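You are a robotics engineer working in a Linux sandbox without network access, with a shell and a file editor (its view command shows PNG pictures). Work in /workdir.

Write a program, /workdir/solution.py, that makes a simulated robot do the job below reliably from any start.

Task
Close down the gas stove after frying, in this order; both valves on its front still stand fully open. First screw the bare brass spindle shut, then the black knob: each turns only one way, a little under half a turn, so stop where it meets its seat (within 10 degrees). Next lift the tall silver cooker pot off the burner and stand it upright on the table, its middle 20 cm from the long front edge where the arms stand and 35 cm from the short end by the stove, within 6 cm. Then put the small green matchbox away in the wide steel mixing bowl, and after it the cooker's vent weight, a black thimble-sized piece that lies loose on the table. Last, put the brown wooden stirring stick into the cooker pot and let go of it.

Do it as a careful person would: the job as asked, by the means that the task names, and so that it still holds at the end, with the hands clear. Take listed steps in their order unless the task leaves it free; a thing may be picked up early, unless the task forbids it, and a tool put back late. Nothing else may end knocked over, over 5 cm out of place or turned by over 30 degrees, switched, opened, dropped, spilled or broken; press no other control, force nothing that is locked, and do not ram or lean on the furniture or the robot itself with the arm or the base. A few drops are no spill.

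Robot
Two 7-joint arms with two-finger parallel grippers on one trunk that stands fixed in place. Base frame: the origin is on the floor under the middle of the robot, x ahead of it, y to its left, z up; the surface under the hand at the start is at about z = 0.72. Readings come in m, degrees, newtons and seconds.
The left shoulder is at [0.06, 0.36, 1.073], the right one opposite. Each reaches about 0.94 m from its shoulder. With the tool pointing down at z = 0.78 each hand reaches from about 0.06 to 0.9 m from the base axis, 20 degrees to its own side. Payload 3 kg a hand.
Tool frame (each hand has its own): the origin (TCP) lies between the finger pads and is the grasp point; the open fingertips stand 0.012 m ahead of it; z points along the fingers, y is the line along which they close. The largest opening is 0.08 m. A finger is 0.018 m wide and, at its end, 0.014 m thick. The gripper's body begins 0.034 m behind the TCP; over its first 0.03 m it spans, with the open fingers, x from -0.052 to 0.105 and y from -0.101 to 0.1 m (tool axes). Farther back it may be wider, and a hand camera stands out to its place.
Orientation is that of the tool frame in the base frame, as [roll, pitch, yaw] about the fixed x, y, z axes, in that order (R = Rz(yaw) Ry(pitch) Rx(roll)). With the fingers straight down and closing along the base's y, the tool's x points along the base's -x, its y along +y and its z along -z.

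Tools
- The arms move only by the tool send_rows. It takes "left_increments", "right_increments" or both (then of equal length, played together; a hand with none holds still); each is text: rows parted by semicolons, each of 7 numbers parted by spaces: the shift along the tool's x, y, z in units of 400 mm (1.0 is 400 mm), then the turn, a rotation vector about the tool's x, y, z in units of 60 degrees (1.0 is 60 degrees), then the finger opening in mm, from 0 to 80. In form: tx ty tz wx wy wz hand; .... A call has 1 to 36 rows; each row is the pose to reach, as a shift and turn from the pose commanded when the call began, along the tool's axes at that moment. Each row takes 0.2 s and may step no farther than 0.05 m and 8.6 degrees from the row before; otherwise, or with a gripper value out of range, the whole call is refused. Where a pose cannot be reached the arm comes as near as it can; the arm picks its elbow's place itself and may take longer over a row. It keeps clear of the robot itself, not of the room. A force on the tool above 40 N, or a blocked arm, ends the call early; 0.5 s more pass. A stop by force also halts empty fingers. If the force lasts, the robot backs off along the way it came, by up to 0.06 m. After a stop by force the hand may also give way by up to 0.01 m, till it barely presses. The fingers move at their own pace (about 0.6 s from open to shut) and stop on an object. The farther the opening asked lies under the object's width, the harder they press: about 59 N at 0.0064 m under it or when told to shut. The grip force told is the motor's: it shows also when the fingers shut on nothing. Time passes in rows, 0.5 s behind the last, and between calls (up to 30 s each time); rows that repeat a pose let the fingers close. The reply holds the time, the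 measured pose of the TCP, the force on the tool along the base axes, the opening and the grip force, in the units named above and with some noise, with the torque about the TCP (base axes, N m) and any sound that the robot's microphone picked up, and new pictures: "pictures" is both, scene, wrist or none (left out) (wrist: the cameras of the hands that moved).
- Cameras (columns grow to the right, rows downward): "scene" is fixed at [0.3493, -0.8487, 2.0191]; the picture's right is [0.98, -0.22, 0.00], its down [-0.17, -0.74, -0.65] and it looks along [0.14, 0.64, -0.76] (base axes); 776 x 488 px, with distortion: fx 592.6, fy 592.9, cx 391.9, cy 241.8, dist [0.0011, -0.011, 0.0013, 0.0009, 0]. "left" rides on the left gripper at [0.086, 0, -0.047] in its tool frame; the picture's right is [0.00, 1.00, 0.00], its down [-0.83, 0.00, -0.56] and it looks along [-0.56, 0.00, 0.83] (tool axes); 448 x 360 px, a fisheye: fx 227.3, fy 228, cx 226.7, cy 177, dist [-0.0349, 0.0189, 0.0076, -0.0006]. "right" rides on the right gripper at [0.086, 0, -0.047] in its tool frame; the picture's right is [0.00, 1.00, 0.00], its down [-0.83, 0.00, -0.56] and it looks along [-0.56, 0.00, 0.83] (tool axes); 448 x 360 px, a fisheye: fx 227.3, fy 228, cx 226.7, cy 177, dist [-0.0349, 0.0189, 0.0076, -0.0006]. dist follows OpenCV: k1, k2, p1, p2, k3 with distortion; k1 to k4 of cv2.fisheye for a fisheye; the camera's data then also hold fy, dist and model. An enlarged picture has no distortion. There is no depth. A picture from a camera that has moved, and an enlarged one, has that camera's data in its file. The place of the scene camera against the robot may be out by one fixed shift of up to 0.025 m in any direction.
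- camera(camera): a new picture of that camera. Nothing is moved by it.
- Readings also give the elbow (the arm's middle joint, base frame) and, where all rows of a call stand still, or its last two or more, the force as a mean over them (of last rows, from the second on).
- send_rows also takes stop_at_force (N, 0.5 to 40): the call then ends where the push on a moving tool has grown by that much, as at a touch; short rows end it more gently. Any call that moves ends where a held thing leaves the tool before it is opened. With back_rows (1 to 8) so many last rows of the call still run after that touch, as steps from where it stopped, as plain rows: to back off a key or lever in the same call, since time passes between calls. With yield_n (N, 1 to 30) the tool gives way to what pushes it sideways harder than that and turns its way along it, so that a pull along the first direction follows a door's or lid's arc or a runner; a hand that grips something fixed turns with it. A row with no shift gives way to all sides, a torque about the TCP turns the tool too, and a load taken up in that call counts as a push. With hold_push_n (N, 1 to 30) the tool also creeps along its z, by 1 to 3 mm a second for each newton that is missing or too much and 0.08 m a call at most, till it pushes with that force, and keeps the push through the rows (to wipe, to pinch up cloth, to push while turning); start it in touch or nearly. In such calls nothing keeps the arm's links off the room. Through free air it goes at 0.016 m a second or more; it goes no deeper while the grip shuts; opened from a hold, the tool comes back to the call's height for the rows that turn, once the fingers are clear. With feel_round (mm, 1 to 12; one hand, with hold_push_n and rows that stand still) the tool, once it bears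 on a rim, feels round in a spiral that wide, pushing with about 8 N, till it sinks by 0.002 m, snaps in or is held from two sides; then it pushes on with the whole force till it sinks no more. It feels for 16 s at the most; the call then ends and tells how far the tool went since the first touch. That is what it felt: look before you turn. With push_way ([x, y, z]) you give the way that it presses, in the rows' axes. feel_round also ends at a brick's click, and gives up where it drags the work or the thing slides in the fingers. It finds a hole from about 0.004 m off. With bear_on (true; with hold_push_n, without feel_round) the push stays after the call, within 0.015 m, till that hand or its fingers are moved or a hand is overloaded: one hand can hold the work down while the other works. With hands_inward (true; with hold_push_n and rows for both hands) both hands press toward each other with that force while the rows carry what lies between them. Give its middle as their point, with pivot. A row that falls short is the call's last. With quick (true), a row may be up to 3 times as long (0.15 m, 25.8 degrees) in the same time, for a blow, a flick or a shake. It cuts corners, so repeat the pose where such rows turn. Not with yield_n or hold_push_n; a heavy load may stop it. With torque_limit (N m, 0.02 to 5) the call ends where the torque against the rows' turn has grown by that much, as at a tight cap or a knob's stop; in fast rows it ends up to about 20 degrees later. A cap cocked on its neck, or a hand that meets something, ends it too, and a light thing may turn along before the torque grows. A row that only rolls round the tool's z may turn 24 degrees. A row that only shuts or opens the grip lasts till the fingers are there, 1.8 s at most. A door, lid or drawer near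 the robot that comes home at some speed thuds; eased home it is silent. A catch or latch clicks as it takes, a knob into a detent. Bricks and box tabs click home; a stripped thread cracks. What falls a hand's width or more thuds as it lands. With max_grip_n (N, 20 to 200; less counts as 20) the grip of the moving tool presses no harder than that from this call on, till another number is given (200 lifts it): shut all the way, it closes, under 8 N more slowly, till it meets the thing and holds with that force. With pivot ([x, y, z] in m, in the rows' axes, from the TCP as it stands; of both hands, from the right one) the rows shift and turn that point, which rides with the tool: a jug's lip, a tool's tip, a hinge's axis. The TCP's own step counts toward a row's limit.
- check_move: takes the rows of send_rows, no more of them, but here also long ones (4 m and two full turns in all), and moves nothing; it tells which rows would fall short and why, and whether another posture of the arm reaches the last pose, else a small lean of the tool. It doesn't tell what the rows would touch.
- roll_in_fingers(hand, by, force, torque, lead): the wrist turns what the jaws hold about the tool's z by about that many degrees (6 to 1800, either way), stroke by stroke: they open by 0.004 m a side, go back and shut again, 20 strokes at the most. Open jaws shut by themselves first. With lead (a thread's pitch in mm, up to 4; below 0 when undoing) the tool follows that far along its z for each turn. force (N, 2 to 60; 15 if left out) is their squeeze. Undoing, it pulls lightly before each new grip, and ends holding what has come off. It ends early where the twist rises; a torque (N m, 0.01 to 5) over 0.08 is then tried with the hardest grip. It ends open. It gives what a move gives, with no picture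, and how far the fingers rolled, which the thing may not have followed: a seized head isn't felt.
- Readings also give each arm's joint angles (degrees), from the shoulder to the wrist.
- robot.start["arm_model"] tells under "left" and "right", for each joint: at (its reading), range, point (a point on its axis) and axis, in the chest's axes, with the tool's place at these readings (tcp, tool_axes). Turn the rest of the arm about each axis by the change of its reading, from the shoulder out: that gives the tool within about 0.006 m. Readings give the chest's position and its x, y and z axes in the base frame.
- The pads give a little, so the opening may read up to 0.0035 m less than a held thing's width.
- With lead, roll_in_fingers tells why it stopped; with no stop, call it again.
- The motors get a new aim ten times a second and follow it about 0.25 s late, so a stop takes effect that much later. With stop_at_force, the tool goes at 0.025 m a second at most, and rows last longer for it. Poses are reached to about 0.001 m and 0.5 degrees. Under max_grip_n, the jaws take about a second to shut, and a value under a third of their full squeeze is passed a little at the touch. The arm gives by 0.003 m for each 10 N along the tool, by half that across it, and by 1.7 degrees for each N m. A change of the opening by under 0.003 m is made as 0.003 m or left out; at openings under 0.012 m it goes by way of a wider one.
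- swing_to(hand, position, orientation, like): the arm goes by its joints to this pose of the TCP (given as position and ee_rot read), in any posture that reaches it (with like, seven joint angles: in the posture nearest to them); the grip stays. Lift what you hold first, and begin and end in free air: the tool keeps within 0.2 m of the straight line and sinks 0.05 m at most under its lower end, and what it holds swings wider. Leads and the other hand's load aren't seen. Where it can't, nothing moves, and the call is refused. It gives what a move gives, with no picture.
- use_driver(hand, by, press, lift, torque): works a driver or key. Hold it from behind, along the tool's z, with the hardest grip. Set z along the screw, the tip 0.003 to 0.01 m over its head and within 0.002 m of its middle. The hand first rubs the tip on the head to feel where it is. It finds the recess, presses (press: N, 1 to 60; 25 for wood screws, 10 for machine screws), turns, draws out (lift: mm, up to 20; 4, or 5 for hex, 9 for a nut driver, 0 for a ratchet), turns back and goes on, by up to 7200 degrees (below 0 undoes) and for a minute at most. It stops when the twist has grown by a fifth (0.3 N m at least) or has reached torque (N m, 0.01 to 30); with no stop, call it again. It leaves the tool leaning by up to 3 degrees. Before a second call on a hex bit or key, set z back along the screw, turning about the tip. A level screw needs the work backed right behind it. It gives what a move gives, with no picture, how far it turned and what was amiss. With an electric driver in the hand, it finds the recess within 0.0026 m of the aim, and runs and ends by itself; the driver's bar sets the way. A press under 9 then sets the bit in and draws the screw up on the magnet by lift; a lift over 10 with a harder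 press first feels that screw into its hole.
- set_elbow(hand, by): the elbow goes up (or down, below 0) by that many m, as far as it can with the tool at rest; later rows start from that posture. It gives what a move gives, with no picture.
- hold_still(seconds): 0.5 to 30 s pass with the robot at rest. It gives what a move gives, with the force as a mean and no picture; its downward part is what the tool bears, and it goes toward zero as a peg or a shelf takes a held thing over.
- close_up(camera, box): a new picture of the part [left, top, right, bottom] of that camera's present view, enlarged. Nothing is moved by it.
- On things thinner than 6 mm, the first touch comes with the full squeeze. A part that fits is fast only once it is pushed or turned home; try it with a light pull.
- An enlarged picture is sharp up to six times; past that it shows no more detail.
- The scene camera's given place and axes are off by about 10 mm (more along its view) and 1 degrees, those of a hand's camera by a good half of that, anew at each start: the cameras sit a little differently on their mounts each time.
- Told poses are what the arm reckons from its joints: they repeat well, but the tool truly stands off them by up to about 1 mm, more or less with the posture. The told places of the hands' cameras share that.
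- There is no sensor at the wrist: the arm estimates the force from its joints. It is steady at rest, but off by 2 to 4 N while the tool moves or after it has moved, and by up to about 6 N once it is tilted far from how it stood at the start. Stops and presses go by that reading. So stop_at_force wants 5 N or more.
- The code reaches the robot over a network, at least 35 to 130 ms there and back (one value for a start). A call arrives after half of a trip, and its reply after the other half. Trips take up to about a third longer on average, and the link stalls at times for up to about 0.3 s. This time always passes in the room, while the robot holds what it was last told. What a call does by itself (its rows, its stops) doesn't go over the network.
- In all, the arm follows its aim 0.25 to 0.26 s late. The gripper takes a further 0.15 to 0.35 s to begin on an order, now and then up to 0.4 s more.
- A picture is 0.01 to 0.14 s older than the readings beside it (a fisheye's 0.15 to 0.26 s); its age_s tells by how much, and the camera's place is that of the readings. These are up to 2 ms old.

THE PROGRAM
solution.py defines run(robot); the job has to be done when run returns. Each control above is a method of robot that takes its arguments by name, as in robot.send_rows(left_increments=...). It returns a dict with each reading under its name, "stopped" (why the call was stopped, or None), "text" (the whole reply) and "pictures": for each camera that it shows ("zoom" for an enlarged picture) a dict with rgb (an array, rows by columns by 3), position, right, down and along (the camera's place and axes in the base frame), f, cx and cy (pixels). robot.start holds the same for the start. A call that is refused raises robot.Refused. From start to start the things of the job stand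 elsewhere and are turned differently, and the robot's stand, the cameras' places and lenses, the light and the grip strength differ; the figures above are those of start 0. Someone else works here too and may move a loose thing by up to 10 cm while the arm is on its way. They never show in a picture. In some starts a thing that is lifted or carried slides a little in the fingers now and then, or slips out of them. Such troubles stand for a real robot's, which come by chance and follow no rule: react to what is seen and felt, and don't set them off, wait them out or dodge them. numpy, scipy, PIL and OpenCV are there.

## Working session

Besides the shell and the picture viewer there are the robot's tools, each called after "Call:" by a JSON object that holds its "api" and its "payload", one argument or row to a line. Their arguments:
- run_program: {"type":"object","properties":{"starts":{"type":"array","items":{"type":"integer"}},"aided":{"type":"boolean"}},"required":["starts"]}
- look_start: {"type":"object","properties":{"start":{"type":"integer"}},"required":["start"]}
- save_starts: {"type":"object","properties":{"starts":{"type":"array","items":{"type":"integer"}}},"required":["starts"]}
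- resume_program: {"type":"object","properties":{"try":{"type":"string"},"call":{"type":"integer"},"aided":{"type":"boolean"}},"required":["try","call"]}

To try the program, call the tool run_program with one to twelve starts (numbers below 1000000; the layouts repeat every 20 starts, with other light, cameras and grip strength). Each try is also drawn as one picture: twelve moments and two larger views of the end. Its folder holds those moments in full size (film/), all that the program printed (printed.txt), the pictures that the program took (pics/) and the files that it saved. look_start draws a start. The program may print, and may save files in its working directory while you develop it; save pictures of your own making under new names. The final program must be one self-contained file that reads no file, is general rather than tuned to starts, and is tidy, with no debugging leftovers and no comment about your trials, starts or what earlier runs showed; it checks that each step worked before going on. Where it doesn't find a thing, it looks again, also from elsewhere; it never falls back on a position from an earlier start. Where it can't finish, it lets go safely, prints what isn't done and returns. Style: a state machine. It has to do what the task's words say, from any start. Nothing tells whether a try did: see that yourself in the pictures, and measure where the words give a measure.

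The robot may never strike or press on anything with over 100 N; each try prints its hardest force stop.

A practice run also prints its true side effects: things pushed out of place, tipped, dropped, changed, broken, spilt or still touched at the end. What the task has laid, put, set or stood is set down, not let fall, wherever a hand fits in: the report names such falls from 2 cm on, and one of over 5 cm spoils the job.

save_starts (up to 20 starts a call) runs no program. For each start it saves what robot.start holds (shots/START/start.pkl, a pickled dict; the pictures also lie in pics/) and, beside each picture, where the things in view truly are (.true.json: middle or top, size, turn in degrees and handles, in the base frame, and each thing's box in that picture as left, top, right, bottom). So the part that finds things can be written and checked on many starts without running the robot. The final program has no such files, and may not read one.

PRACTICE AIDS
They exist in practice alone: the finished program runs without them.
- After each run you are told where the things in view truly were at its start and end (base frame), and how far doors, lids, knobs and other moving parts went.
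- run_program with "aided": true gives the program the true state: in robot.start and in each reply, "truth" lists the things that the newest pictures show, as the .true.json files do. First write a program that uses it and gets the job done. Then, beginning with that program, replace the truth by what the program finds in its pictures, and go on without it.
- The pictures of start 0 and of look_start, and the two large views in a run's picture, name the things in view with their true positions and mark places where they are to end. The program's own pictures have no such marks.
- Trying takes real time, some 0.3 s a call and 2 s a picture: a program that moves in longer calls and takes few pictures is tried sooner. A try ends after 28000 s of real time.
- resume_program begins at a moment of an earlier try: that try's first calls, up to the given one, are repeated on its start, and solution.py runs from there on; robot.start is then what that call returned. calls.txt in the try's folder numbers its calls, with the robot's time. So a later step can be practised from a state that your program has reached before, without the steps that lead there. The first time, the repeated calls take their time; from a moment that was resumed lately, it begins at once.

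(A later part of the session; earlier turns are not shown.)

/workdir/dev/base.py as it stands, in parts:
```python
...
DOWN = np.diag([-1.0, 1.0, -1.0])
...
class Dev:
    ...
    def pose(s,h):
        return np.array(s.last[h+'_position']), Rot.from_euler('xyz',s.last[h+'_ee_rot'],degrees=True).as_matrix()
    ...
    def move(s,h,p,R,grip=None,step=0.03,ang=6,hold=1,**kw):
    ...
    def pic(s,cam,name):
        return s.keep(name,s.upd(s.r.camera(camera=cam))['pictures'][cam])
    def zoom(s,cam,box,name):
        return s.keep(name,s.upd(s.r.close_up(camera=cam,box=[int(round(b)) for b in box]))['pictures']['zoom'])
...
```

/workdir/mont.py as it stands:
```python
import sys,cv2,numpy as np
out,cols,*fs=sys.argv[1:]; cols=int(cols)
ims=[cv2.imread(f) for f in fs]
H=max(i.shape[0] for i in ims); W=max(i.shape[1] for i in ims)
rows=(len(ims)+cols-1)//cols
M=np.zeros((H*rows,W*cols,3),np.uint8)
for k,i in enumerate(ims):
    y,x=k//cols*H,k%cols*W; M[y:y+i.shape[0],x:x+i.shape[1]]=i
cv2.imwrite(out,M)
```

Call:
{"api": "run_program", "payload": {
  "starts": [1]
}}

```text
start 1: the program ran to its end; ended at 72 s after 78 calls; force stops 0; side effects: none; picture: runs/003_start1/film.png
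truly, at the start (base frame, m): brass gas spindle middle [0.661, 0.272, 0.795], turned to 160.0 degrees (shut 0.0, open 160.0); black gas knob middle [0.661, -0.092, 0.795], turned to 160.0 degrees (shut 0.0, open 160.0); pressure cooker pot middle [0.833, 0.253, 0.913], turned -90.0 degrees; cooking table top [0.535, -0.316, 0.72], turned -90.0 degrees; matchbox middle [0.572, 0.228, 0.727], turned -42.0 degrees; steel mixing bowl middle [0.332, -0.146, 0.751], turned 29.0 degrees; cooker vent weight middle [0.407, -0.288, 0.729], turned 47.0 degrees; wooden stirring stick middle [0.248, 0.229, 0.724], turned -34.0 degrees; blue jar lid middle [0.598, -0.189, 0.838], turned -90.0 degrees; power key middle [0.694, -0.147, 0.898], slid to -0.0 (shut 0.0, open 0.002)
truly, at the end (base frame, m): brass gas spindle middle [0.661, 0.272, 0.795], turned to 160.0 degrees (shut 0.0, open 160.0); black gas knob middle [0.661, -0.092, 0.795], turned to 160.0 degrees (shut 0.0, open 160.0); pressure cooker pot middle [0.833, 0.253, 0.913], turned -90.0 degrees; cooking table top [0.535, -0.316, 0.72], turned -90.0 degrees; matchbox middle [0.572, 0.228, 0.727], turned -42.0 degrees; steel mixing bowl middle [0.332, -0.146, 0.751], turned 29.0 degrees; cooker vent weight middle [0.407, -0.288, 0.729], turned 47.0 degrees; wooden stirring stick middle [0.248, 0.229, 0.724], turned -34.0 degrees; spent match middle [0.706, 0.221, 0.826], turned 47.0 degrees; bunched plastic bag middle [0.598, 0.32, 0.734]; onion peel middle [0.583, 0.312, 0.722], turned 0.0 degrees; matchbox tray middle [0.572, 0.228, 0.726], slid to 0.0 (shut 0.0, open 0.036); spent match middle [0.733, 0.262, 0.826], turned 16.0 degrees; eggshell piece middle [0.598, 0.333, 0.722], turned -140.0 degrees;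 spent match middle [0.719, 0.198, 0.826], turned 42.0 degrees; onion peel middle [0.609, 0.31, 0.722], turned -70.0 degrees
truly, parts that move: brass gas spindle turns from 0 (shut) to 160 (open) degrees: 160 at the start, 160 to 160 on the way, 160 at the end; black gas knob turns from 0 (shut) to 160 (open) degrees: 160 at the start, 160 to 160 on the way, 160 at the end; power key slides from 0 (shut) to 2 (open) mm: -0 at the start, -0 to -0 on the way, -0 at the end; plus key slides from 0 (shut) to 2 (open) mm: -0 at the start, -0 to -0 on the way, -0 at the end; minus key slides from 0 (shut) to 2 (open) mm: -0 at the start, -0 to -0 on the way, -0 at the end; matchbox tray slides from 0 (shut) to 36 (open) mm: 0 at the start, 0 to 0 on the way, 0 at the end
right 0 [ 0.517  -0.09    0.9609] [ 0.5169 -0.0899  0.9606] [8.4, 5.9, 22.3, 129.3, -3.2, 45.3, 33.0]
right 1 [ 0.6264 -0.09    1.0054] [ 0.6268 -0.0898  1.0052] [8.1, 38.2, 19.7, 73.1, 1.0, 97.6, 26.4]
right 2 [ 0.5731 -0.1169  1.0038] [ 0.5724 -0.1169  1.0049] [4.0, 16.7, 25.0, 106.0, -11.6, 74.0, -11.3]
right 3 [ 0.6    -0.1615  1.0269] [ 0.6002 -0.1618  1.0265] [-2.9, 10.4, 26.9, 112.5, -15.4, 63.2, -58.7]
right 4 [ 0.3884 -0.09    0.9671] [ 0.389  -0.0896  0.9666] [-2.1, -23.3, 48.5, 159.3, 7.7, 22.2, 39.4]
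right 5 [ 0.5731 -0.0631  1.0038] [ 0.573  -0.0632  1.0034] [-13.5, 18.9, 43.3, 109.9, 1.5, 60.7, 72.8]
right 6 [ 0.5876 -0.0196  1.0269] [ 0.5871 -0.0193  1.0272] [-3.6, 17.2, 37.1, 108.1, -0.8, 54.0, 112.5]
right 7 [ 0.6431 -0.09    1.0729] [ 0.6436 -0.0905  1.0735] [1.4, 52.4, 42.1, 46.4, -13.2, 118.7, 35.5]
left 0 [0.517  0.22   0.9509] [0.5171 0.2204 0.9504] [4.1, -1.6, 13.0, 140.1, 0.4, 41.4, 16.6]
left 1 [0.6264 0.22   0.9954] [0.6267 0.2203 0.9962] [3.1, 29.4, 10.8, 86.5, 1.7, 93.6, 13.7]
left 2 [0.5731 0.1931 0.9938] [0.5728 0.1928 0.9938] [5.9, 7.8, 8.5, 119.6, 13.7, 61.3, 52.2]
left 3 [0.5876 0.1496 1.0169] [0.5869 0.1496 1.0174] [10.8, 5.9, 8.7, 120.1, 11.2, 52.9, 92.6]
left 4 [0.3884 0.22   0.9571] [0.389  0.2201 0.9563] [16.2, -29.2, 8.5, 173.2, -13.2, 17.7, 36.3]
left 5 [0.5731 0.2469 0.9938] [0.573  0.2468 0.9934] [23.1, 8.4, -8.5, 117.9, -7.0, 67.0, -26.9]
left 6 [0.6    0.2915 1.0169] [0.6004 0.2909 1.0166] [18.2, 3.9, -8.4, 122.0, -11.2, 56.4, -74.0]
left 7 [0.6431 0.22   1.0629] [0.6432 0.2206 1.0632] [19.3, 35.0, -12.3, 68.1, 11.7, 111.4, 7.8]
hx [[ 0.0674  0.9948  0.0761]
 [ 0.6595 -0.1017  0.7448]
 [ 0.7487  0.     -0.663 ]] [0.501, 0.299, 1.0002] [180.0, -48.4, 84.0] [33.6, -2.2, -9.0, 136.2, -48.1, 73.4, -45.2]
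hx [[ 0.0674  0.9948  0.0761]
 [ 0.6595 -0.1017  0.7448]
 [ 0.7487  0.     -0.663 ]] [0.4999, 0.3, 1.0005] [179.9, -48.4, 84.4] [33.5, -2.4, -9.0, 136.4, -48.0, 73.5, -45.0]
hy [[-0.9948  0.0674  0.0761]
 [ 0.1017  0.6595  0.7448]
 [-0.      0.7487 -0.663 ]] [0.4996, 0.3, 0.9996] [131.3, 0.0, 174.2] [31.5, -2.3, -6.8, 136.5, -48.1, 73.5, 45.1]
hy [[-0.9948  0.0674  0.0761]
 [ 0.1017  0.6595  0.7448]
 [-0.      0.7487 -0.663 ]] [0.5001, 0.3, 0.9997] [131.8, 0.0, 174.2] [31.4, -2.4, -6.9, 136.5, -47.9, 73.1, 44.8]
```

```bash
cd /workdir; R=runs/003_start1; python3 mont.py v/a.png 2 $R/hx80.png $R/hx10.png $R/hy80.png $R/hy10.png; python3 mont.py v/b.png 4 $R/right?k.png
```

```text
(no output)
```

View /workdir/v/a.png

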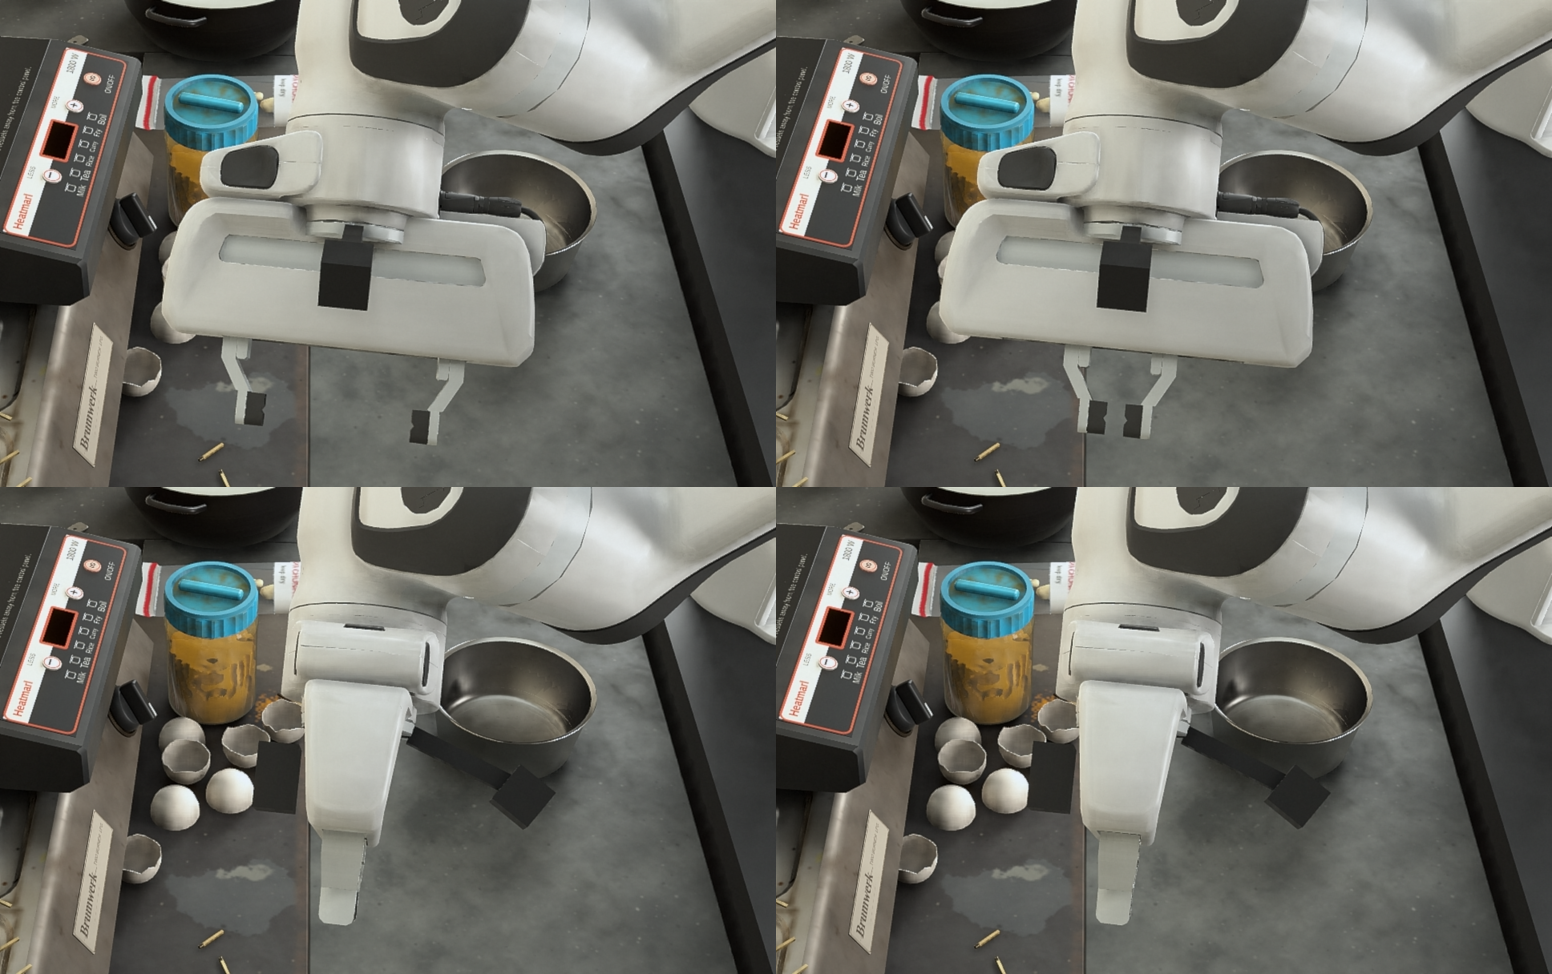

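View /workdir/v/b.png

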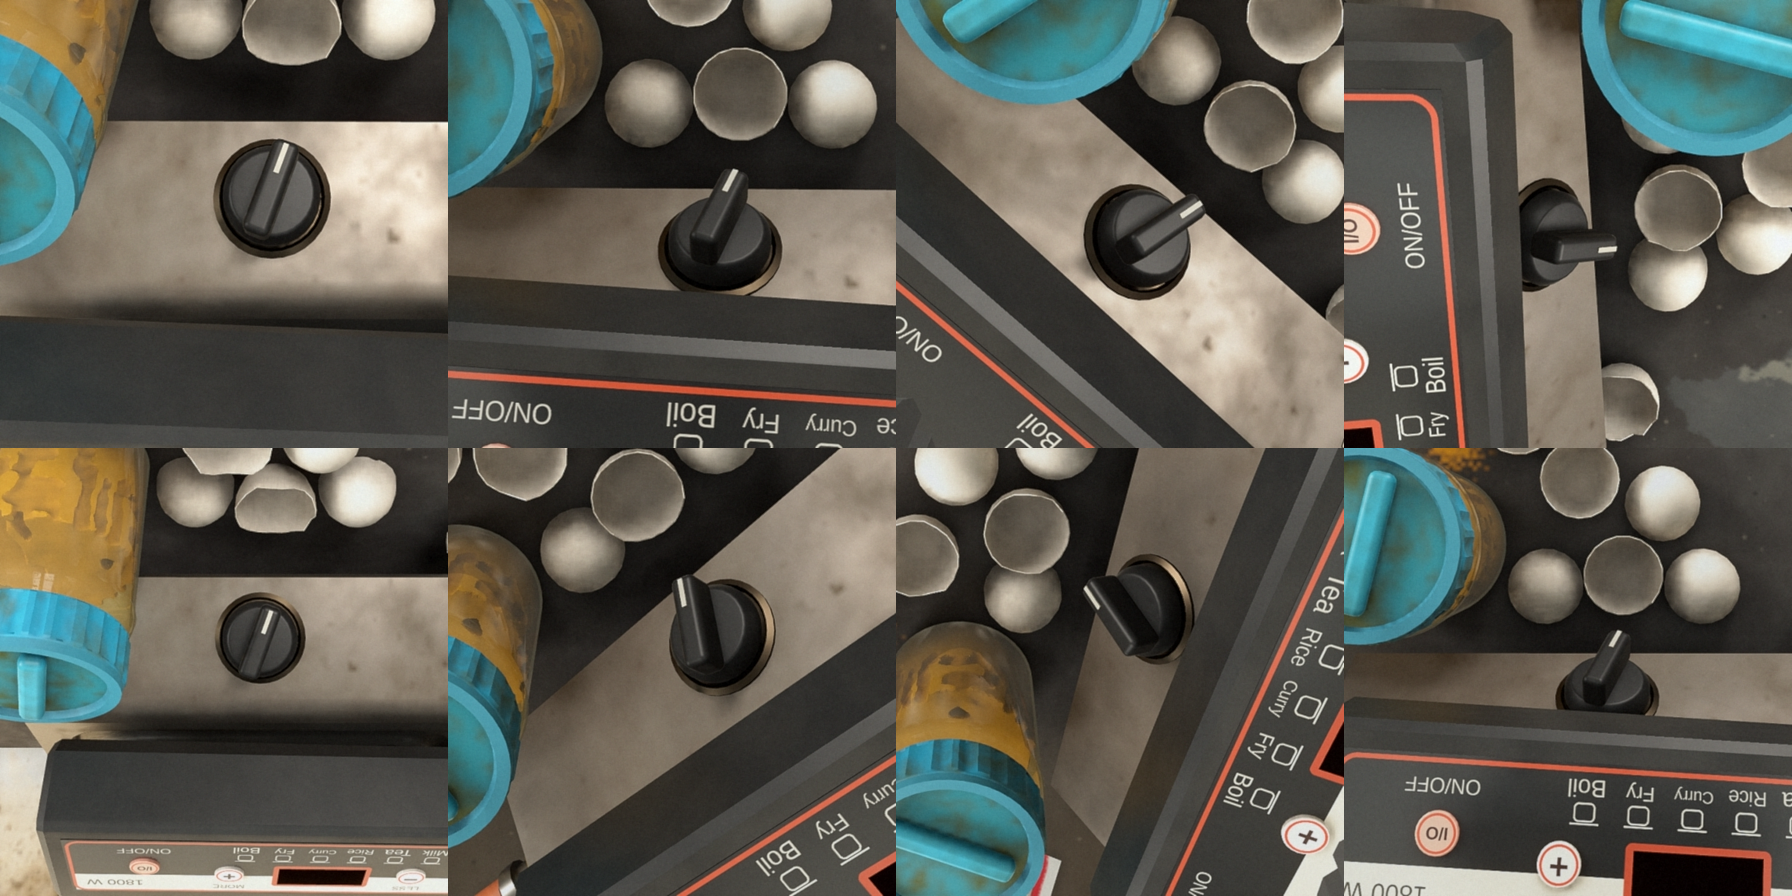

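```bash
cd /workdir; cat > dev/cal.py <<'E'
import math, pickle, itertools
import numpy as np, cv2
from scipy.spatial.transform import Rotation as Rot
from scipy.optimize import least_squares
np.set_printoptions(precision=4, suppress=True, linewidth=160)
class View:
    def __init__(s,pic,fix=None):
        s.rgb=pic['rgb']; s.f=np.array([pic['f'],pic.get('fy',pic['f'])]); s.c=np.array([pic['cx'],pic['cy']])
        s.model=pic.get('model'); s.k=pic.get('dist')
        s.told_pos=np.array(pic['position']); s.told_R=Rot.from_matrix(np.stack([pic['right'],pic['down'],pic['along']],1)).as_matrix()
        s.correct(np.zeros(6) if fix is None else fix)
    def correct(s,fix):
        s.pos=s.told_pos+s.told_R@fix[:3]; s.R=s.told_R@Rot.from_rotvec(fix[3:]).as_matrix()
    def project(s,P):
        q=(np.asarray(P)-s.pos)@s.R; x,y,z=q[...,0],q[...,1],q[...,2]; k=s.k
        if s.model=='fisheye':
            r=np.hypot(x,y); t=np.arctan2(r,z); t2=t*t; g=t*(1+t2*(k[0]+t2*(k[1]+t2*(k[2]+t2*k[3]))))/np.maximum(r,1e-12)
            u,v=x*g,y*g
        else:
            u,v=x/z,y/z
            if s.model=='radial':
                r2=u*u+v*v; g=1+k[0]*r2+k[1]*r2**2+k[4]*r2**3
                u,v=u*g+2*k[2]*u*v+k[3]*(r2+2*u*u), v*g+k[2]*(r2+2*v*v)+2*k[3]*u*v
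        return np.stack([u,v],-1)*s.f+s.c
    def local(s,px):
        n=(np.atleast_2d(px)-s.c)/s.f
        if s.model=='fisheye':
            td=np.maximum(np.hypot(*n.T),1e-9); t=td.copy(); k=s.k
            for _ in range(8):
                t2=t*t; t=td/(1+t2*(k[0]+t2*(k[1]+t2*(k[2]+t2*k[3]))))
            return np.c_[n*(np.sin(t)/td)[:,None],np.cos(t)]
        d=np.c_[n,np.ones(len(n))]; return d/np.linalg.norm(d,axis=1,keepdims=True)
    def rays(s,px): return s.local(px)@s.R.T
def load(p,fix=None): return View(pickle.load(open(p,'rb')),fix)
def feats(v):
    g=cv2.cvtColor(v.rgb,cv2.COLOR_RGB2GRAY)
    m=np.full(g.shape,255,np.uint8)
    if v.model=='fisheye':
        yy,xx=np.mgrid[:g.shape[0],:g.shape[1]]
        m[(yy>235)|(np.hypot(xx-v.c[0],yy-v.c[1])>215)]=0
    kp,de=cv2.SIFT_create(contrastThreshold=0.01,enable_precise_upscale=True).detectAndCompute(g,m)
    de=np.sqrt(de/de.sum(1,keepdims=True))
    return v.local(np.array([k.pt for k in kp])),de.astype(np.float32),np.array([k.size for k in kp])/v.f[0]
def calib(vs,verbose=True):
    F=[feats(v) for v in vs]; A=[];B=[];I=[];J=[];W=[]
    for i,j in itertools.combinations(range(len(vs)),2):
        ms=cv2.BFMatcher().knnMatch(F[i][1],F[j][1],k=2)
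        for a,b in ms:
            if a.distance<0.75*b.distance:
                A.append(F[i][0][a.queryIdx]);B.append(F[j][0][a.trainIdx]);I.append(i);J.append(j);W.append(F[i][2][a.queryIdx]+F[j][2][a.trainIdx])
    A,B,I,J,W=map(np.array,(A,B,I,J,W))
    P=np.array([v.told_pos for v in vs]); R=np.array([v.told_R for v in vs])
    def res(x):
        pos=P+R@x[:3]; Rr=R@Rot.from_rotvec(x[3:]).as_matrix()
        a=np.einsum('nij,nj->ni',Rr[I],A); b=np.einsum('nij,nj->ni',Rr[J],B); t=pos[J]-pos[I]
        e=np.einsum('ni,ni->n',np.cross(a,b),t)
        return e/np.sqrt((np.cross(t,a)**2).sum(1)+(np.cross(t,b)**2).sum(1))/(0.0005+0.015*W)
    x=np.zeros(6)
    for sc in (10,3,1):
        o=least_squares(res,x,loss='cauchy',f_scale=sc,x_scale=0.01); x=o.x
    r=res(x); 
    if verbose: print(len(r),(abs(r)<2).sum(),'med',np.median(abs(r)).round(2),'t mm',x[:3]*1000,'r deg',np.degrees(x[3:]),'sd',np.sqrt(np.diag(np.linalg.inv(o.jac.T@o.jac)))*[1e3,1e3,1e3,57,57,57])
    return x
def tri(vs,pxs):
    M=np.zeros((3,3));b=np.zeros(3)
    for v,p in zip(vs,pxs):
        d=v.rays(np.array(p,float))[0]; Q=np.eye(3)-np.outer(d,d); M+=Q;b+=Q@v.pos
    P=np.linalg.solve(M,b); return P,np.array([np.linalg.norm(v.project(P)-p) for v,p in zip(vs,pxs)])
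if __name__=='__main__':
    for h in ('right','left'):
        for suf in ('','z'):
            vs=[load(f'runs/003_start1/{h}{k}{suf}.pkl') for k in range(8)]
            print(h,suf); calib(vs); calib(vs[::2]); calib(vs[1::2]);
E
time python3 dev/cal.py
```

```text
right 
1624 1063 med 1.21 t mm [ 0.3478 -0.7432  5.8247] r deg [-0.2188  0.1753 -0.5251] sd [0.1508 0.247  0.5271 0.0325 0.0245 0.0414]
260 156 med 1.32 t mm [ 1.7702 -2.6539  8.2523] r deg [-0.5174 -0.0427 -0.234 ] sd [0.8115 1.3453 1.4207 0.1691 0.1356 0.1886]
480 343 med 1.01 t mm [ 0.9316 -0.9597  7.0546] r deg [-0.2883  0.0598 -0.3073] sd [0.3942 0.4803 1.5187 0.0698 0.0683 0.231 ]
right z
2606 1918 med 0.73 t mm [ 0.2955 -0.8406  8.9209] r deg [-0.1197  0.056  -0.3081] sd [0.0909 0.0913 0.3785 0.0146 0.0154 0.0333]
408 302 med 0.71 t mm [ 1.3204 -0.7646  7.3532] r deg [-0.1245 -0.1153 -0.0794] sd [0.2844 0.4689 0.7686 0.0632 0.048  0.1111]
769 591 med 0.64 t mm [ 0.8557 -1.0036  9.4264] r deg [-0.1787 -0.0489 -0.125 ] sd [0.2251 0.1676 0.7537 0.0292 0.0378 0.0835]
left 
2165 1514 med 1.22 t mm [-3.5481  1.0521 -6.637 ] r deg [-0.2552  0.4601  0.1721] sd [0.1521 0.223  0.5869 0.0284 0.0219 0.0251]
295 205 med 1.05 t mm [-1.9966  1.6705 -6.1516] r deg [-0.217   0.2043  0.2714] sd [0.486  0.7807 1.2137 0.0982 0.0743 0.0908]
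669 497 med 0.99 t mm [ -2.5704  -0.3524 -16.152 ] r deg [-0.3124  0.3999  0.4087] sd [0.5976 0.5657 1.8323 0.0807 0.0897 0.218 ]
left z
2175 1606 med 1.09 t mm [-4.3109 -0.764  -3.2435] r deg [-0.3918  0.4613 -0.1581] sd [0.1517 0.1984 0.6507 0.0293 0.0245 0.078 ]
315 247 med 0.69 t mm [-4.0642  2.8816 -0.6815] r deg [ 0.1054  0.4365 -0.122 ] sd [0.353  0.5145 1.0916 0.0786 0.0597 0.1666]
639 495 med 0.86 t mm [-4.0609 -2.2244 -5.5907] r deg [-0.57    0.4427  0.7631] sd [0.3274 0.4511 1.7431 0.0689 0.0529 0.2216]
real	0m3.940s
user	0m5.566s
sys	0m0.451s
```

```bash
cd /workdir; cat > dev/e3.py <<'E'
def run(robot):
    D=Dev(robot)
    for h in ('left','right'):
        p,R=D.pose(h)
        p=np.array([0.45,0.3 if h=='left' else -0.2,1.15])
        for g in (80,50,20):
            r=D.move(h,p,DOWN,grip=g,hold=8); print(r[h+'_opening'])
            pic=D.pic(h,f'{h}{g}')
            P,R=D.pose(h)
            for s in (-1,1):
                c=project(pic,P+R@[0,s*(g/2000+0.012),-0.012])[0]
                D.zoom(h,[c[0]-55,c[1]-55,c[0]+55,c[1]+55],f'{h}{g}_{s}')
        D.move(h,p,DOWN,grip=80,hold=8)
        D.zoom(h,[40,200,410,359],f'{h}both')
E
cat dev/base.py dev/e3.py > solution.py
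```

```text
(no output)
```

Call:
{"api": "run_program", "payload": {
  "starts": [1]
}}

```text
start 1: the program crashed; ended at 20 s after 25 calls; force stops 0; side effects: none; picture: runs/004_start1/film.png
truly, at the start (base frame, m): brass gas spindle middle [0.661, 0.272, 0.795], turned to 160.0 degrees (shut 0.0, open 160.0); black gas knob middle [0.661, -0.092, 0.795], turned to 160.0 degrees (shut 0.0, open 160.0); pressure cooker pot middle [0.833, 0.253, 0.913], turned -90.0 degrees; cooking table top [0.535, -0.316, 0.72], turned -90.0 degrees; matchbox middle [0.572, 0.228, 0.727], turned -42.0 degrees; steel mixing bowl middle [0.332, -0.146, 0.751], turned 29.0 degrees; cooker vent weight middle [0.407, -0.288, 0.729], turned 47.0 degrees; wooden stirring stick middle [0.248, 0.229, 0.724], turned -34.0 degrees; blue jar lid middle [0.598, -0.189, 0.838], turned -90.0 degrees; power key middle [0.694, -0.147, 0.898], slid to -0.0 (shut 0.0, open 0.002)
truly, at the end (base frame, m): brass gas spindle middle [0.661, 0.272, 0.795], turned to 160.0 degrees (shut 0.0, open 160.0); black gas knob middle [0.661, -0.092, 0.795], turned to 160.0 degrees (shut 0.0, open 160.0); pressure cooker pot middle [0.833, 0.253, 0.913], turned -90.0 degrees; cooking table top [0.535, -0.316, 0.72], turned -90.0 degrees; matchbox middle [0.572, 0.228, 0.727], turned -42.0 degrees; steel mixing bowl middle [0.332, -0.146, 0.751], turned 29.0 degrees; cooker vent weight middle [0.407, -0.288, 0.729], turned 47.0 degrees; wooden stirring stick middle [0.248, 0.229, 0.724], turned -34.0 degrees; blue jar lid middle [0.598, -0.189, 0.838], turned -90.0 degrees; power key middle [0.694, -0.147, 0.898], slid to -0.0 (shut 0.0, open 0.002); plus key middle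 [0.703, -0.107, 0.9], slid to -0.0 (shut 0.0, open 0.002); minus key middle [0.709, -0.017, 0.9], slid to -0.0 (shut 0.0, open 0.002); turmeric jar middle [0.598, -0.189, 0.781], turned -90.0 degrees; spent match middle [0.706, 0.221, 0.826], turned 47.0 degrees; eggshell half middle [0.529, -0.141, 0.732], turned -150.0 degrees; spent match middle [0.733, 0.262, 0.826], turned 16.0 degrees
truly, parts that move: brass gas spindle turns from 0 (shut) to 160 (open) degrees: 160 at the start, 160 to 160 on the way, 160 at the end; black gas knob turns from 0 (shut) to 160 (open) degrees: 160 at the start, 160 to 160 on the way, 160 at the end; power key slides from 0 (shut) to 2 (open) mm: -0 at the start, -0 to -0 on the way, -0 at the end; matchbox tray slides from 0 (shut) to 36 (open) mm: 0 at the start, 0 to 0 on the way, 0 at the end; plus key slides from 0 (shut) to 2 (open) mm: -0 at the start, -0 to -0 on the way, -0 at the end; minus key slides from 0 (shut) to 2 (open) mm: -0 at the start, -0 to -0 on the way, -0 at the end
0.0801
0.0501
0.0199
0.0801
0.0501
0.0199
Traceback (most recent call last):
  File "solution.py", line 61, in run
    D.zoom(h,[c[0]-55,c[1]-55,c[0]+55,c[1]+55],f'{h}{g}_{s}')
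    ~~~~~~^^^^^^^^^^^^^^^^^^^^^^^^^^^^^^^^^^^^^^^^^^^^^^^^^^^
  File "solution.py", line 36, in zoom
    return s.keep(name,s.upd(s.r.close_up(camera=cam,box=[int(round(b)) for b in box]))['pictures']['zoom'])
                             ~~~~~~~~~~~~^^^^^^^^^^^^^^^^^^^^^^^^^^^^^^^^^^^^^^^^^^^^^
Refused: 363 is not a number from 0 to 360
```

```bash
cd /workdir; R=$(ls -d runs/*|tail -1); echo $R; python3 mont.py v/a.png 3 $R/right{80,50,20}_-1.png $R/right{80,50,20}_1.png; python3 -c "
import pickle
for n in ['right80_-1','rightboth']:
    p=pickle.load(open('$R/'+n+'.pkl','rb')); print({k:(v.shape if k=='rgb' else v) for k,v in p.items() if k!='state'})"
```

```text
runs/004_start1
{'position': array([ 0.3633, -0.2007,  1.1967]), 'right': array([-0.0029,  1.    ,  0.002 ]), 'down': array([0.8277, 0.0012, 0.5612]), 'along': array([ 0.5612,  0.0033, -0.8277]), 'f': 423.1, 'cx': 575.9, 'cy': -130.7, 'age_s': 0.249, 'rgb': (448, 448, 3)}[ WARN:0@0.015] global loadsave.cpp:275 findDecoder imread_('runs/004_start1/right20_-1.png'): can't open/read file: check file path/integrity
[ WARN:0@0.022] global loadsave.cpp:275 findDecoder imread_('runs/004_start1/right20_1.png'): can't open/read file: check file path/integrity
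Traceback (most recent call last):
  File "/workdir/mont.py", line 4, in <module>
    H=max(i.shape[0] for i in ims); W=max(i.shape[1] for i in ims)
  File "/workdir/mont.py", line 4, in <genexpr>
    H=max(i.shape[0] for i in ims); W=max(i.shape[1] for i in ims)
          ^^^^^^^
AttributeError: 'NoneType' object has no attribute 'shape'
Traceback (most recent call last):
  File "<string>", line 4, in <module>
    p=pickle.load(open('runs/004_start1/'+n+'.pkl','rb')); print({k:(v.shape if k=='rgb' else v) for k,v in p.items() if k!='state'})
                  ~~~~^^^^^^^^^^^^^^^^^^^^^^^^^^^^^^^^^^
FileNotFoundError: [Errno 2] No such file or directory: 'runs/004_start1/rightboth.pkl'
```

View /workdir/v/a.png

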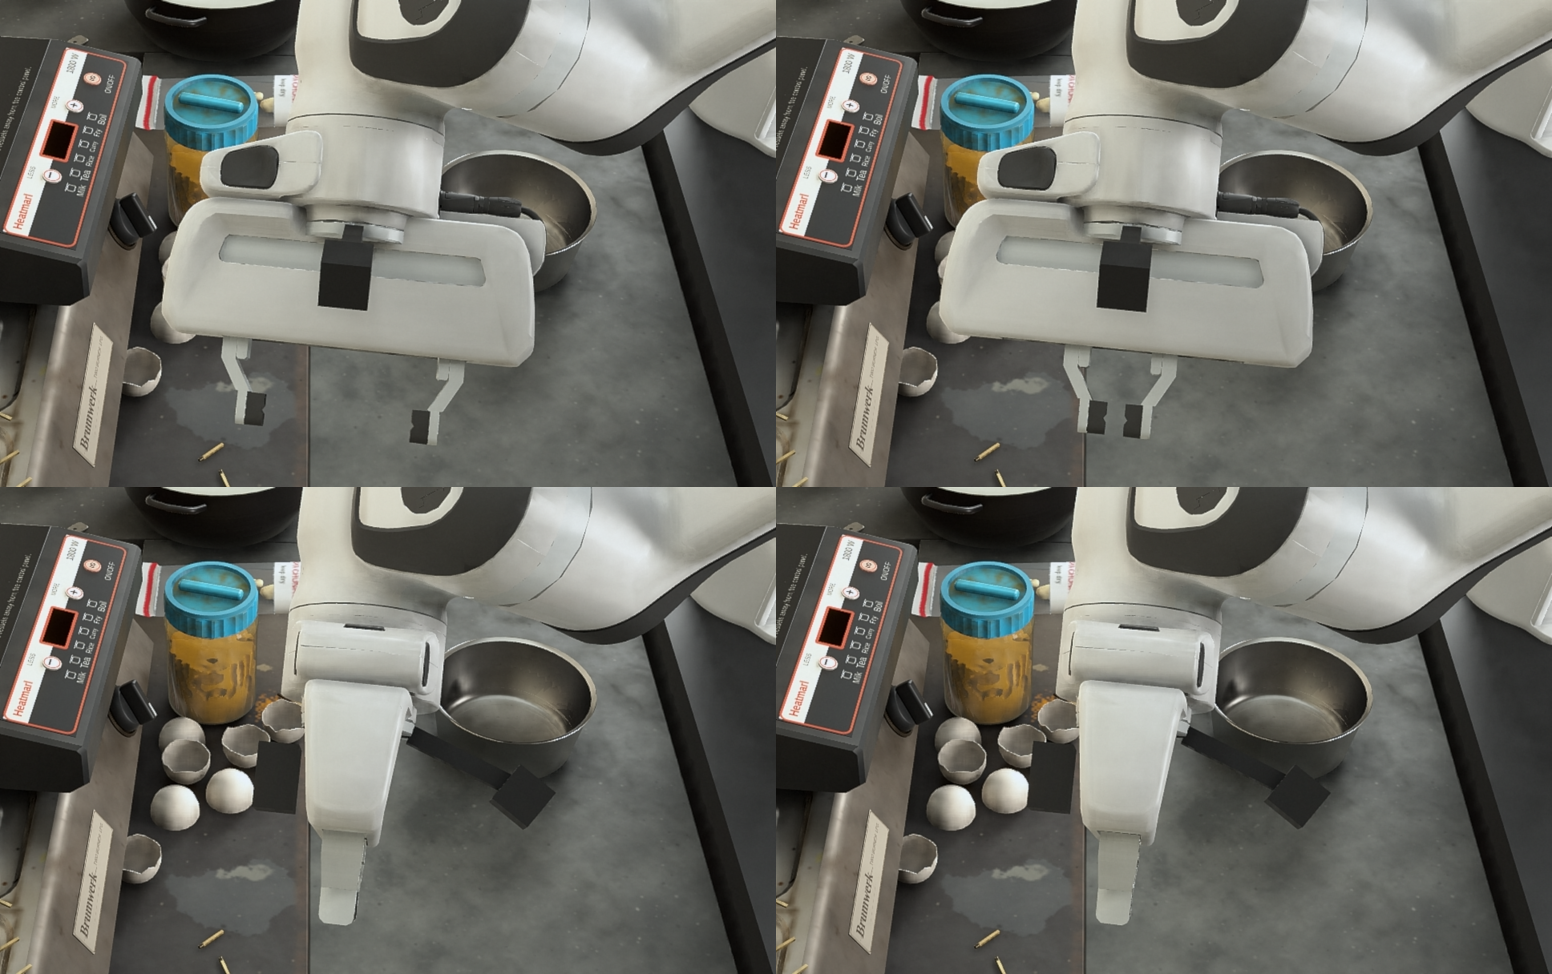

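```bash
cd /workdir; R=runs/004_start1; python3 mont.py v/a.png 3 $R/left{80,50,20}_-1.png $R/left{80,50,20}_1.png; python3 -c "
import pickle
for n in ['left80_-1','leftboth']:
    p=pickle.load(open('$R/'+n+'.pkl','rb')); print({k:(v.shape if k=='rgb' else v) for k,v in p.items() if k!='state'})"
sed -i 's/box=\[int(round(b)) for b in box\]/box=[int(round(min(max(b,0),m))) for b,m in zip(box,(776,488,776,488) if cam=="scene" else (448,360,448,360))]/' dev/base.py
```

```text
{'position': array([0.3652, 0.3006, 1.197 ]), 'right': array([-0.0014,  1.    , -0.0035]), 'down': array([0.8279, 0.0031, 0.5608]), 'along': array([ 0.5608, -0.0021, -0.8279]), 'f': 419.4, 'cx': 580.8, 'cy': -119.8, 'age_s': 0.209, 'rgb': (448, 448, 3)}
{'position': array([0.3642, 0.2997, 1.1973]), 'right': array([-0.0011,  1.    ,  0.0022]), 'down': array([ 8.280e-01, -3.000e-04,  5.608e-01]), 'along': array([ 0.5608,  0.0026, -0.828 ]), 'f': 104.5, 'cx': 223.8, 'cy': 223.8, 'age_s': 0.207, 'rgb': (448, 448, 3)}
```

View /workdir/v/a.png

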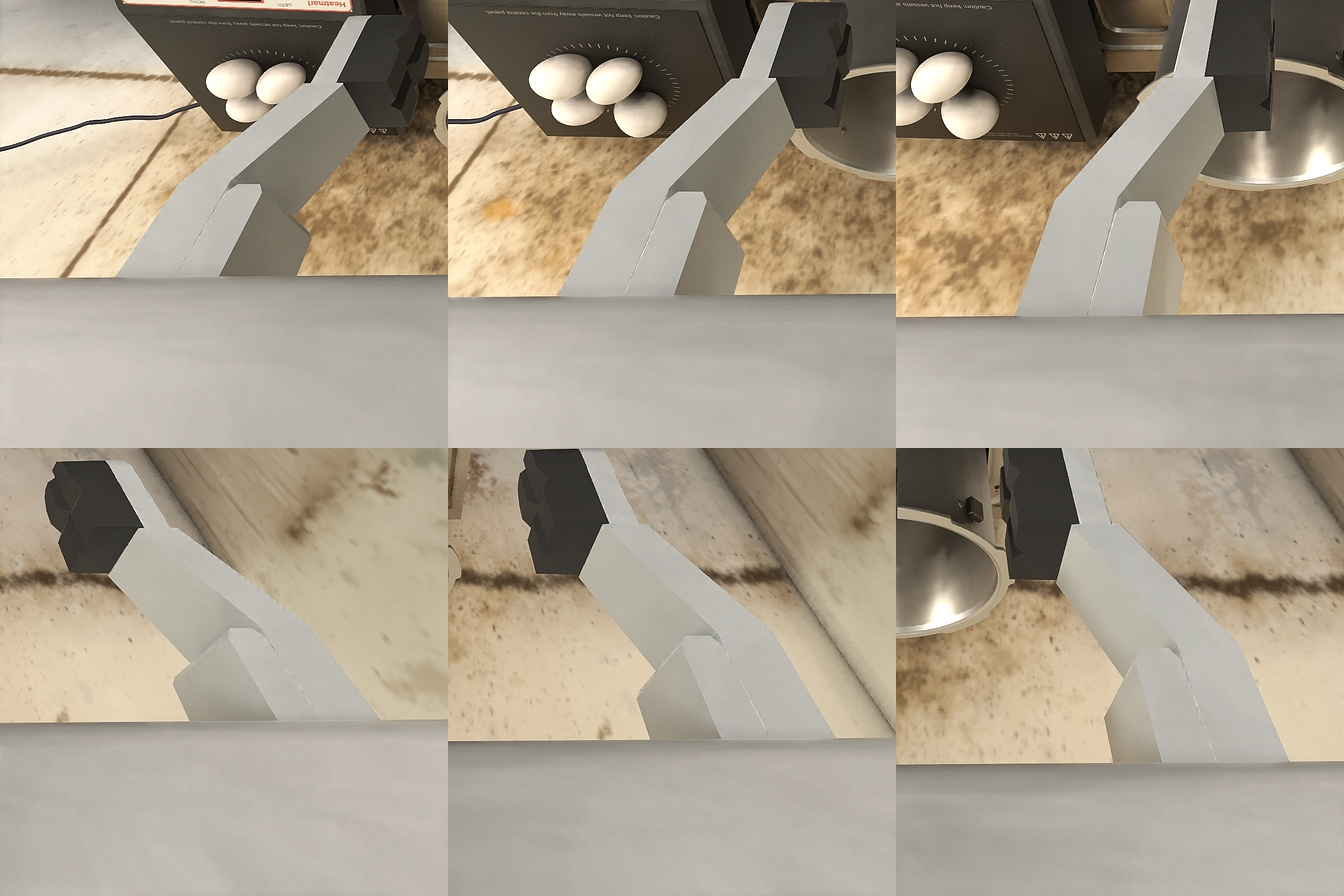

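```bash
cd /workdir; cat > dev/fing.py <<'E'
import sys; sys.path.insert(0,'dev')
from cal import *
from scipy.ndimage import map_coordinates
R0='runs/004_start1/'
def tool(p,h):
    pic=pickle.load(open(p,'rb')); st=pic['state']
    return View(pic),np.array(st[h+'_position']),Rot.from_euler('xyz',st[h+'_ee_rot'],degrees=True).as_matrix()
# camera in the tool frame, as told
CAMR=np.stack([[0,1,0],[-0.8264,0,-0.5631],[-0.5631,0,0.8264]],1); CAMP=np.array([0.086,0,-0.047])
def inhand(p):
    v=load(p); v.told_pos=CAMP.copy(); v.told_R=Rot.from_matrix(CAMR).as_matrix(); v.correct(np.zeros(6)); return v
import glob
acc=[]
for f in glob.glob('runs/003_start1/left?.pkl')+glob.glob('runs/003_start1/right?.pkl'):
    h='left' if 'left' in f else 'right'; v,P,R=tool(f,h); acc.append(np.r_[R.T@(v.pos-P),R.T@v.R[:,2]])
print(np.mean(acc,0)*1000,np.std(acc,0)*1000)
obs={(80,-1):dict(A=(371,16),B=(337,83),C=(368,127),D=(177,185),E=(305,84),F=(349,16),G=(260,185),H=(310,231),I=(409,127),J=(117,277),K=(219,276),L=(296,275),M=(345,83),N=(298,219)),
(50,-1):dict(A=(344,2),B=(321,78),C=(348,128),D=(166,188),E=(289,79),F=(320,3),G=(256,192),H=(294,243),I=(391,127),J=(112,296),K=(226,295),L=(286,294),M=(329,78)),
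(20,-1):dict(B=(308,77),C=(328,132),D=(158,200),E=(276,78),G=(264,202),H=(287,262),I=(374,131),J=(120,316),K=(247,315),L=(284,314),M=(317,77)),
(80,1):dict(A=(105,13),B=(144,80),C=(109,125),D=(307,175),E=(176,80),F=(128,13),G=(230,181),H=(174,230),I=(68,125),J=(381,271),K=(277,272),L=(190,273),M=(136,80)),
(50,1):dict(A=(133,1),B=(161,76),C=(131,127),D=(323,185),E=(192,76),G=(238,189),H=(189,242),I=(88,126),J=(385,290),K=(272,291),L=(202,292),M=(153,76)),
(20,1):dict(B=(185,76),C=(162,132),D=(344,197),E=(217,76),G=(242,201),H=(209,263),I=(116,131),J=(393,314),K=(263,315),L=(215,315),M=(176,76))}
V={k:inhand(R0+f'left{k[0]}_{k[1]}.pkl') for k in obs}
names='ABCDEFGHIJKLM'
def res(x):
    fix=x[:6]; M=dict(zip(names,x[6:].reshape(-1,3))); r=[]
    for (g,s),o in obs.items():
        v=V[g,s]; v.correct(fix)
        for n,p in o.items():
            if n in M: q=M[n]; r+=list(v.project(np.array([q[0],s*(q[1]+g/2000),q[2]]))-p)
    r+=[(M['B'][0]+M['C'][0])*1e4,(M['A'][2]-0.012)*1e4,(M['A'][0]-M['B'][0])*1e3,(fix[3]-np.radians(-0.35))*1e4]
    return np.array(r)
o=least_squares(res,np.r_[np.zeros(6),np.tile([0.005,0.01,-0.005],len(names))],x_scale=0.001,loss='soft_l1')
print(o.x[:3]*1000,np.degrees(o.x[3:6]),np.abs(res(o.x)).mean())
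for n,q in zip(names,o.x[6:].reshape(-1,3)): print(n,q*1000)
E
python3 dev/fing.py
```

```text
[  85.6529   -0.133   -47.1912 -561.5858    0.2738  827.4179] [0.5206 0.5699 0.4519 0.4081 0.7801 0.2772]
[-3.1239  1.0206 -1.4888] [-0.35    0.2521  0.1997] 0.5350034850189808
A [ 7.0415 10.3813 12.    ]
B [ 8.1269  9.7037 -4.3373]
C [-8.1269  8.0725 -4.9449]
D [  9.5518  25.7445 -21.1844]
E [10.8963 13.7665 -6.0014]
F [ 7.5273 14.9571 11.5533]
G [ 11.6474  11.8876 -22.3266]
H [ -9.0806  11.7878 -22.3612]
I [-10.2274   0.3894  -3.8389]
J [ 10.5233  25.0914 -32.464 ]
K [ 10.8722  11.2165 -32.5379]
L [ -9.0032  11.0199 -28.2072]
M [ 7.9893  8.3328 -4.2556]
```

View /workdir/v/a.png

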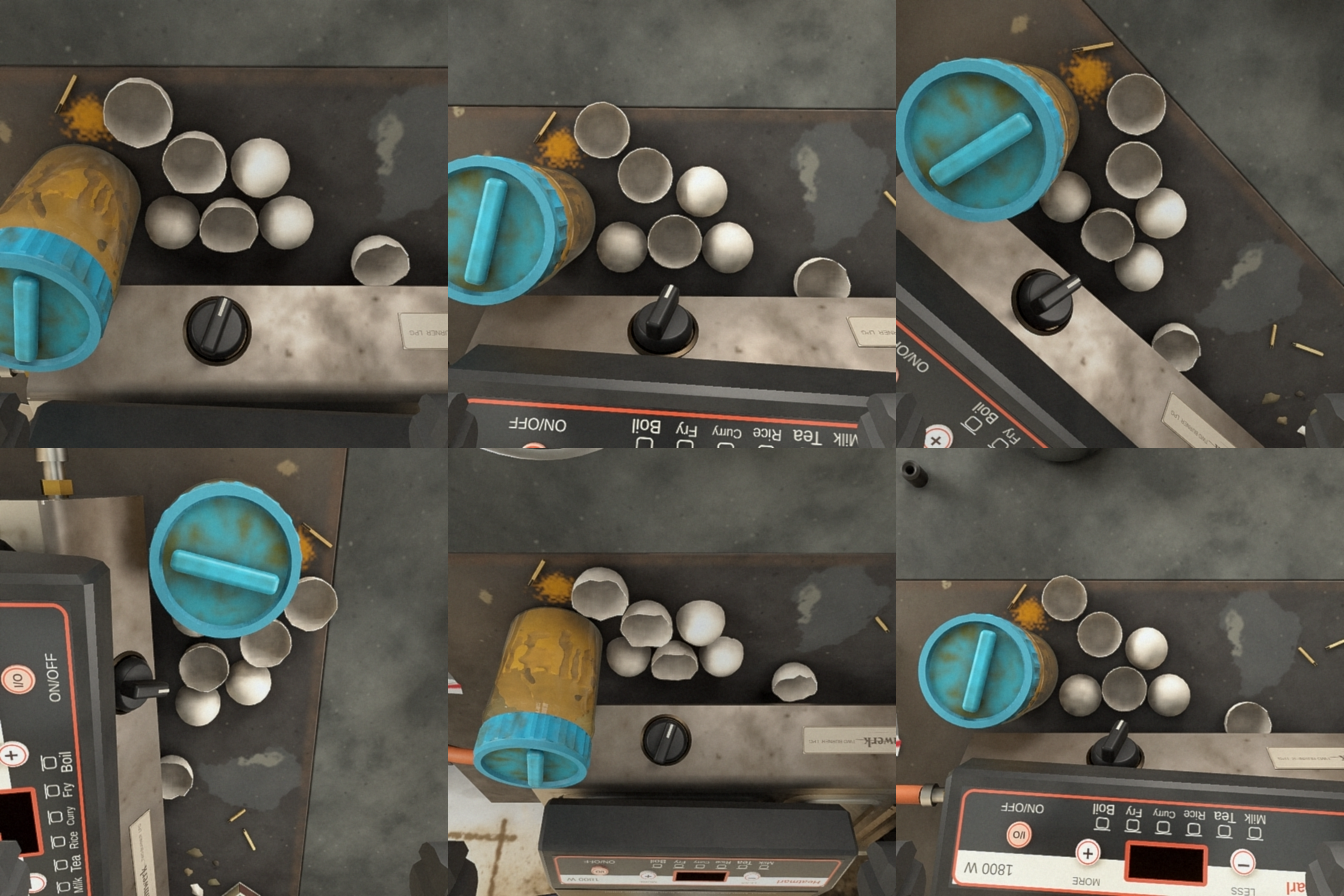

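```bash
cd /workdir; cat > dev/geo2.py <<'E'
import sys; sys.path.insert(0,'dev')
from geo import *
def circ(c,e1,e2,r,n=40): t=np.linspace(0,2*np.pi,n)[:,None]; return c+r*(np.cos(t)*e1+np.sin(t)*e2)
X,Y,Zz=np.eye(3)
L=[]
pv=piv+np.array([0,-0.001,0])
L+=[circ(pv,u,Y,0.0235),circ(pv+a*0.011,u,Y,0.018)]
th=np.radians(20); f=-u*np.cos(th)+Y*np.sin(th); n=np.cross(a,f)
L+=[np.array([pv+a*0.028+f*i*0.018+n*j*0.005 for i,j in((1,1),(1,-1),(-1,-1),(-1,1),(1,1))])]
L+=[circ(np.array([0.598,-0.189,0.845]),X,Y,0.0405),circ(np.array([0.598,-0.189,0.825]),X,Y,0.0405),circ(np.array([0.598,-0.189,0.80]),X,Y,0.0425)]
SH=[(0.529,-0.141),(0.568,-0.108),(0.572,-0.068),(0.615,-0.088),(0.617,-0.129),(0.618,-0.048),(0.642,0.025)]
L+=[circ(np.array([*s,0.74]),X,Y,0.021) for s in SH]
Rc=Rot.from_euler('z',-4,degrees=True).as_matrix(); C=np.array([0.833,-0.073,0])
def cp(x,y,z): return C+Rc@[x,y,z]
L+=[np.array([cp(-0.1675,y,z) for y in np.linspace(-0.131,0.131,10)]) for z in (0.847,0.875)]+[np.array([cp(-0.155,y,0.893) for y in np.linspace(-0.131,0.131,10)])]
def draw(v):
    im=cv2.resize(v.rgb[:,:,::-1],None,fx=1,fy=1); im=(255*(im/255.)**0.7).astype(np.uint8)
    for l in L: cv2.polylines(im,[np.round(v.project(l)*8).astype(np.int32)],False,(0,255,0),1,cv2.LINE_AA,3)
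    return im
ims=[draw(v) for v in (K[0],K[2],K[3],K[6],Z[0],Z[3],Z[4],Z[6])]
cv2.imwrite('v/a.png',np.vstack([np.hstack(ims[:4]),np.hstack(ims[4:])]))
E
python3 dev/geo2.py
```

```text
(no output)
```

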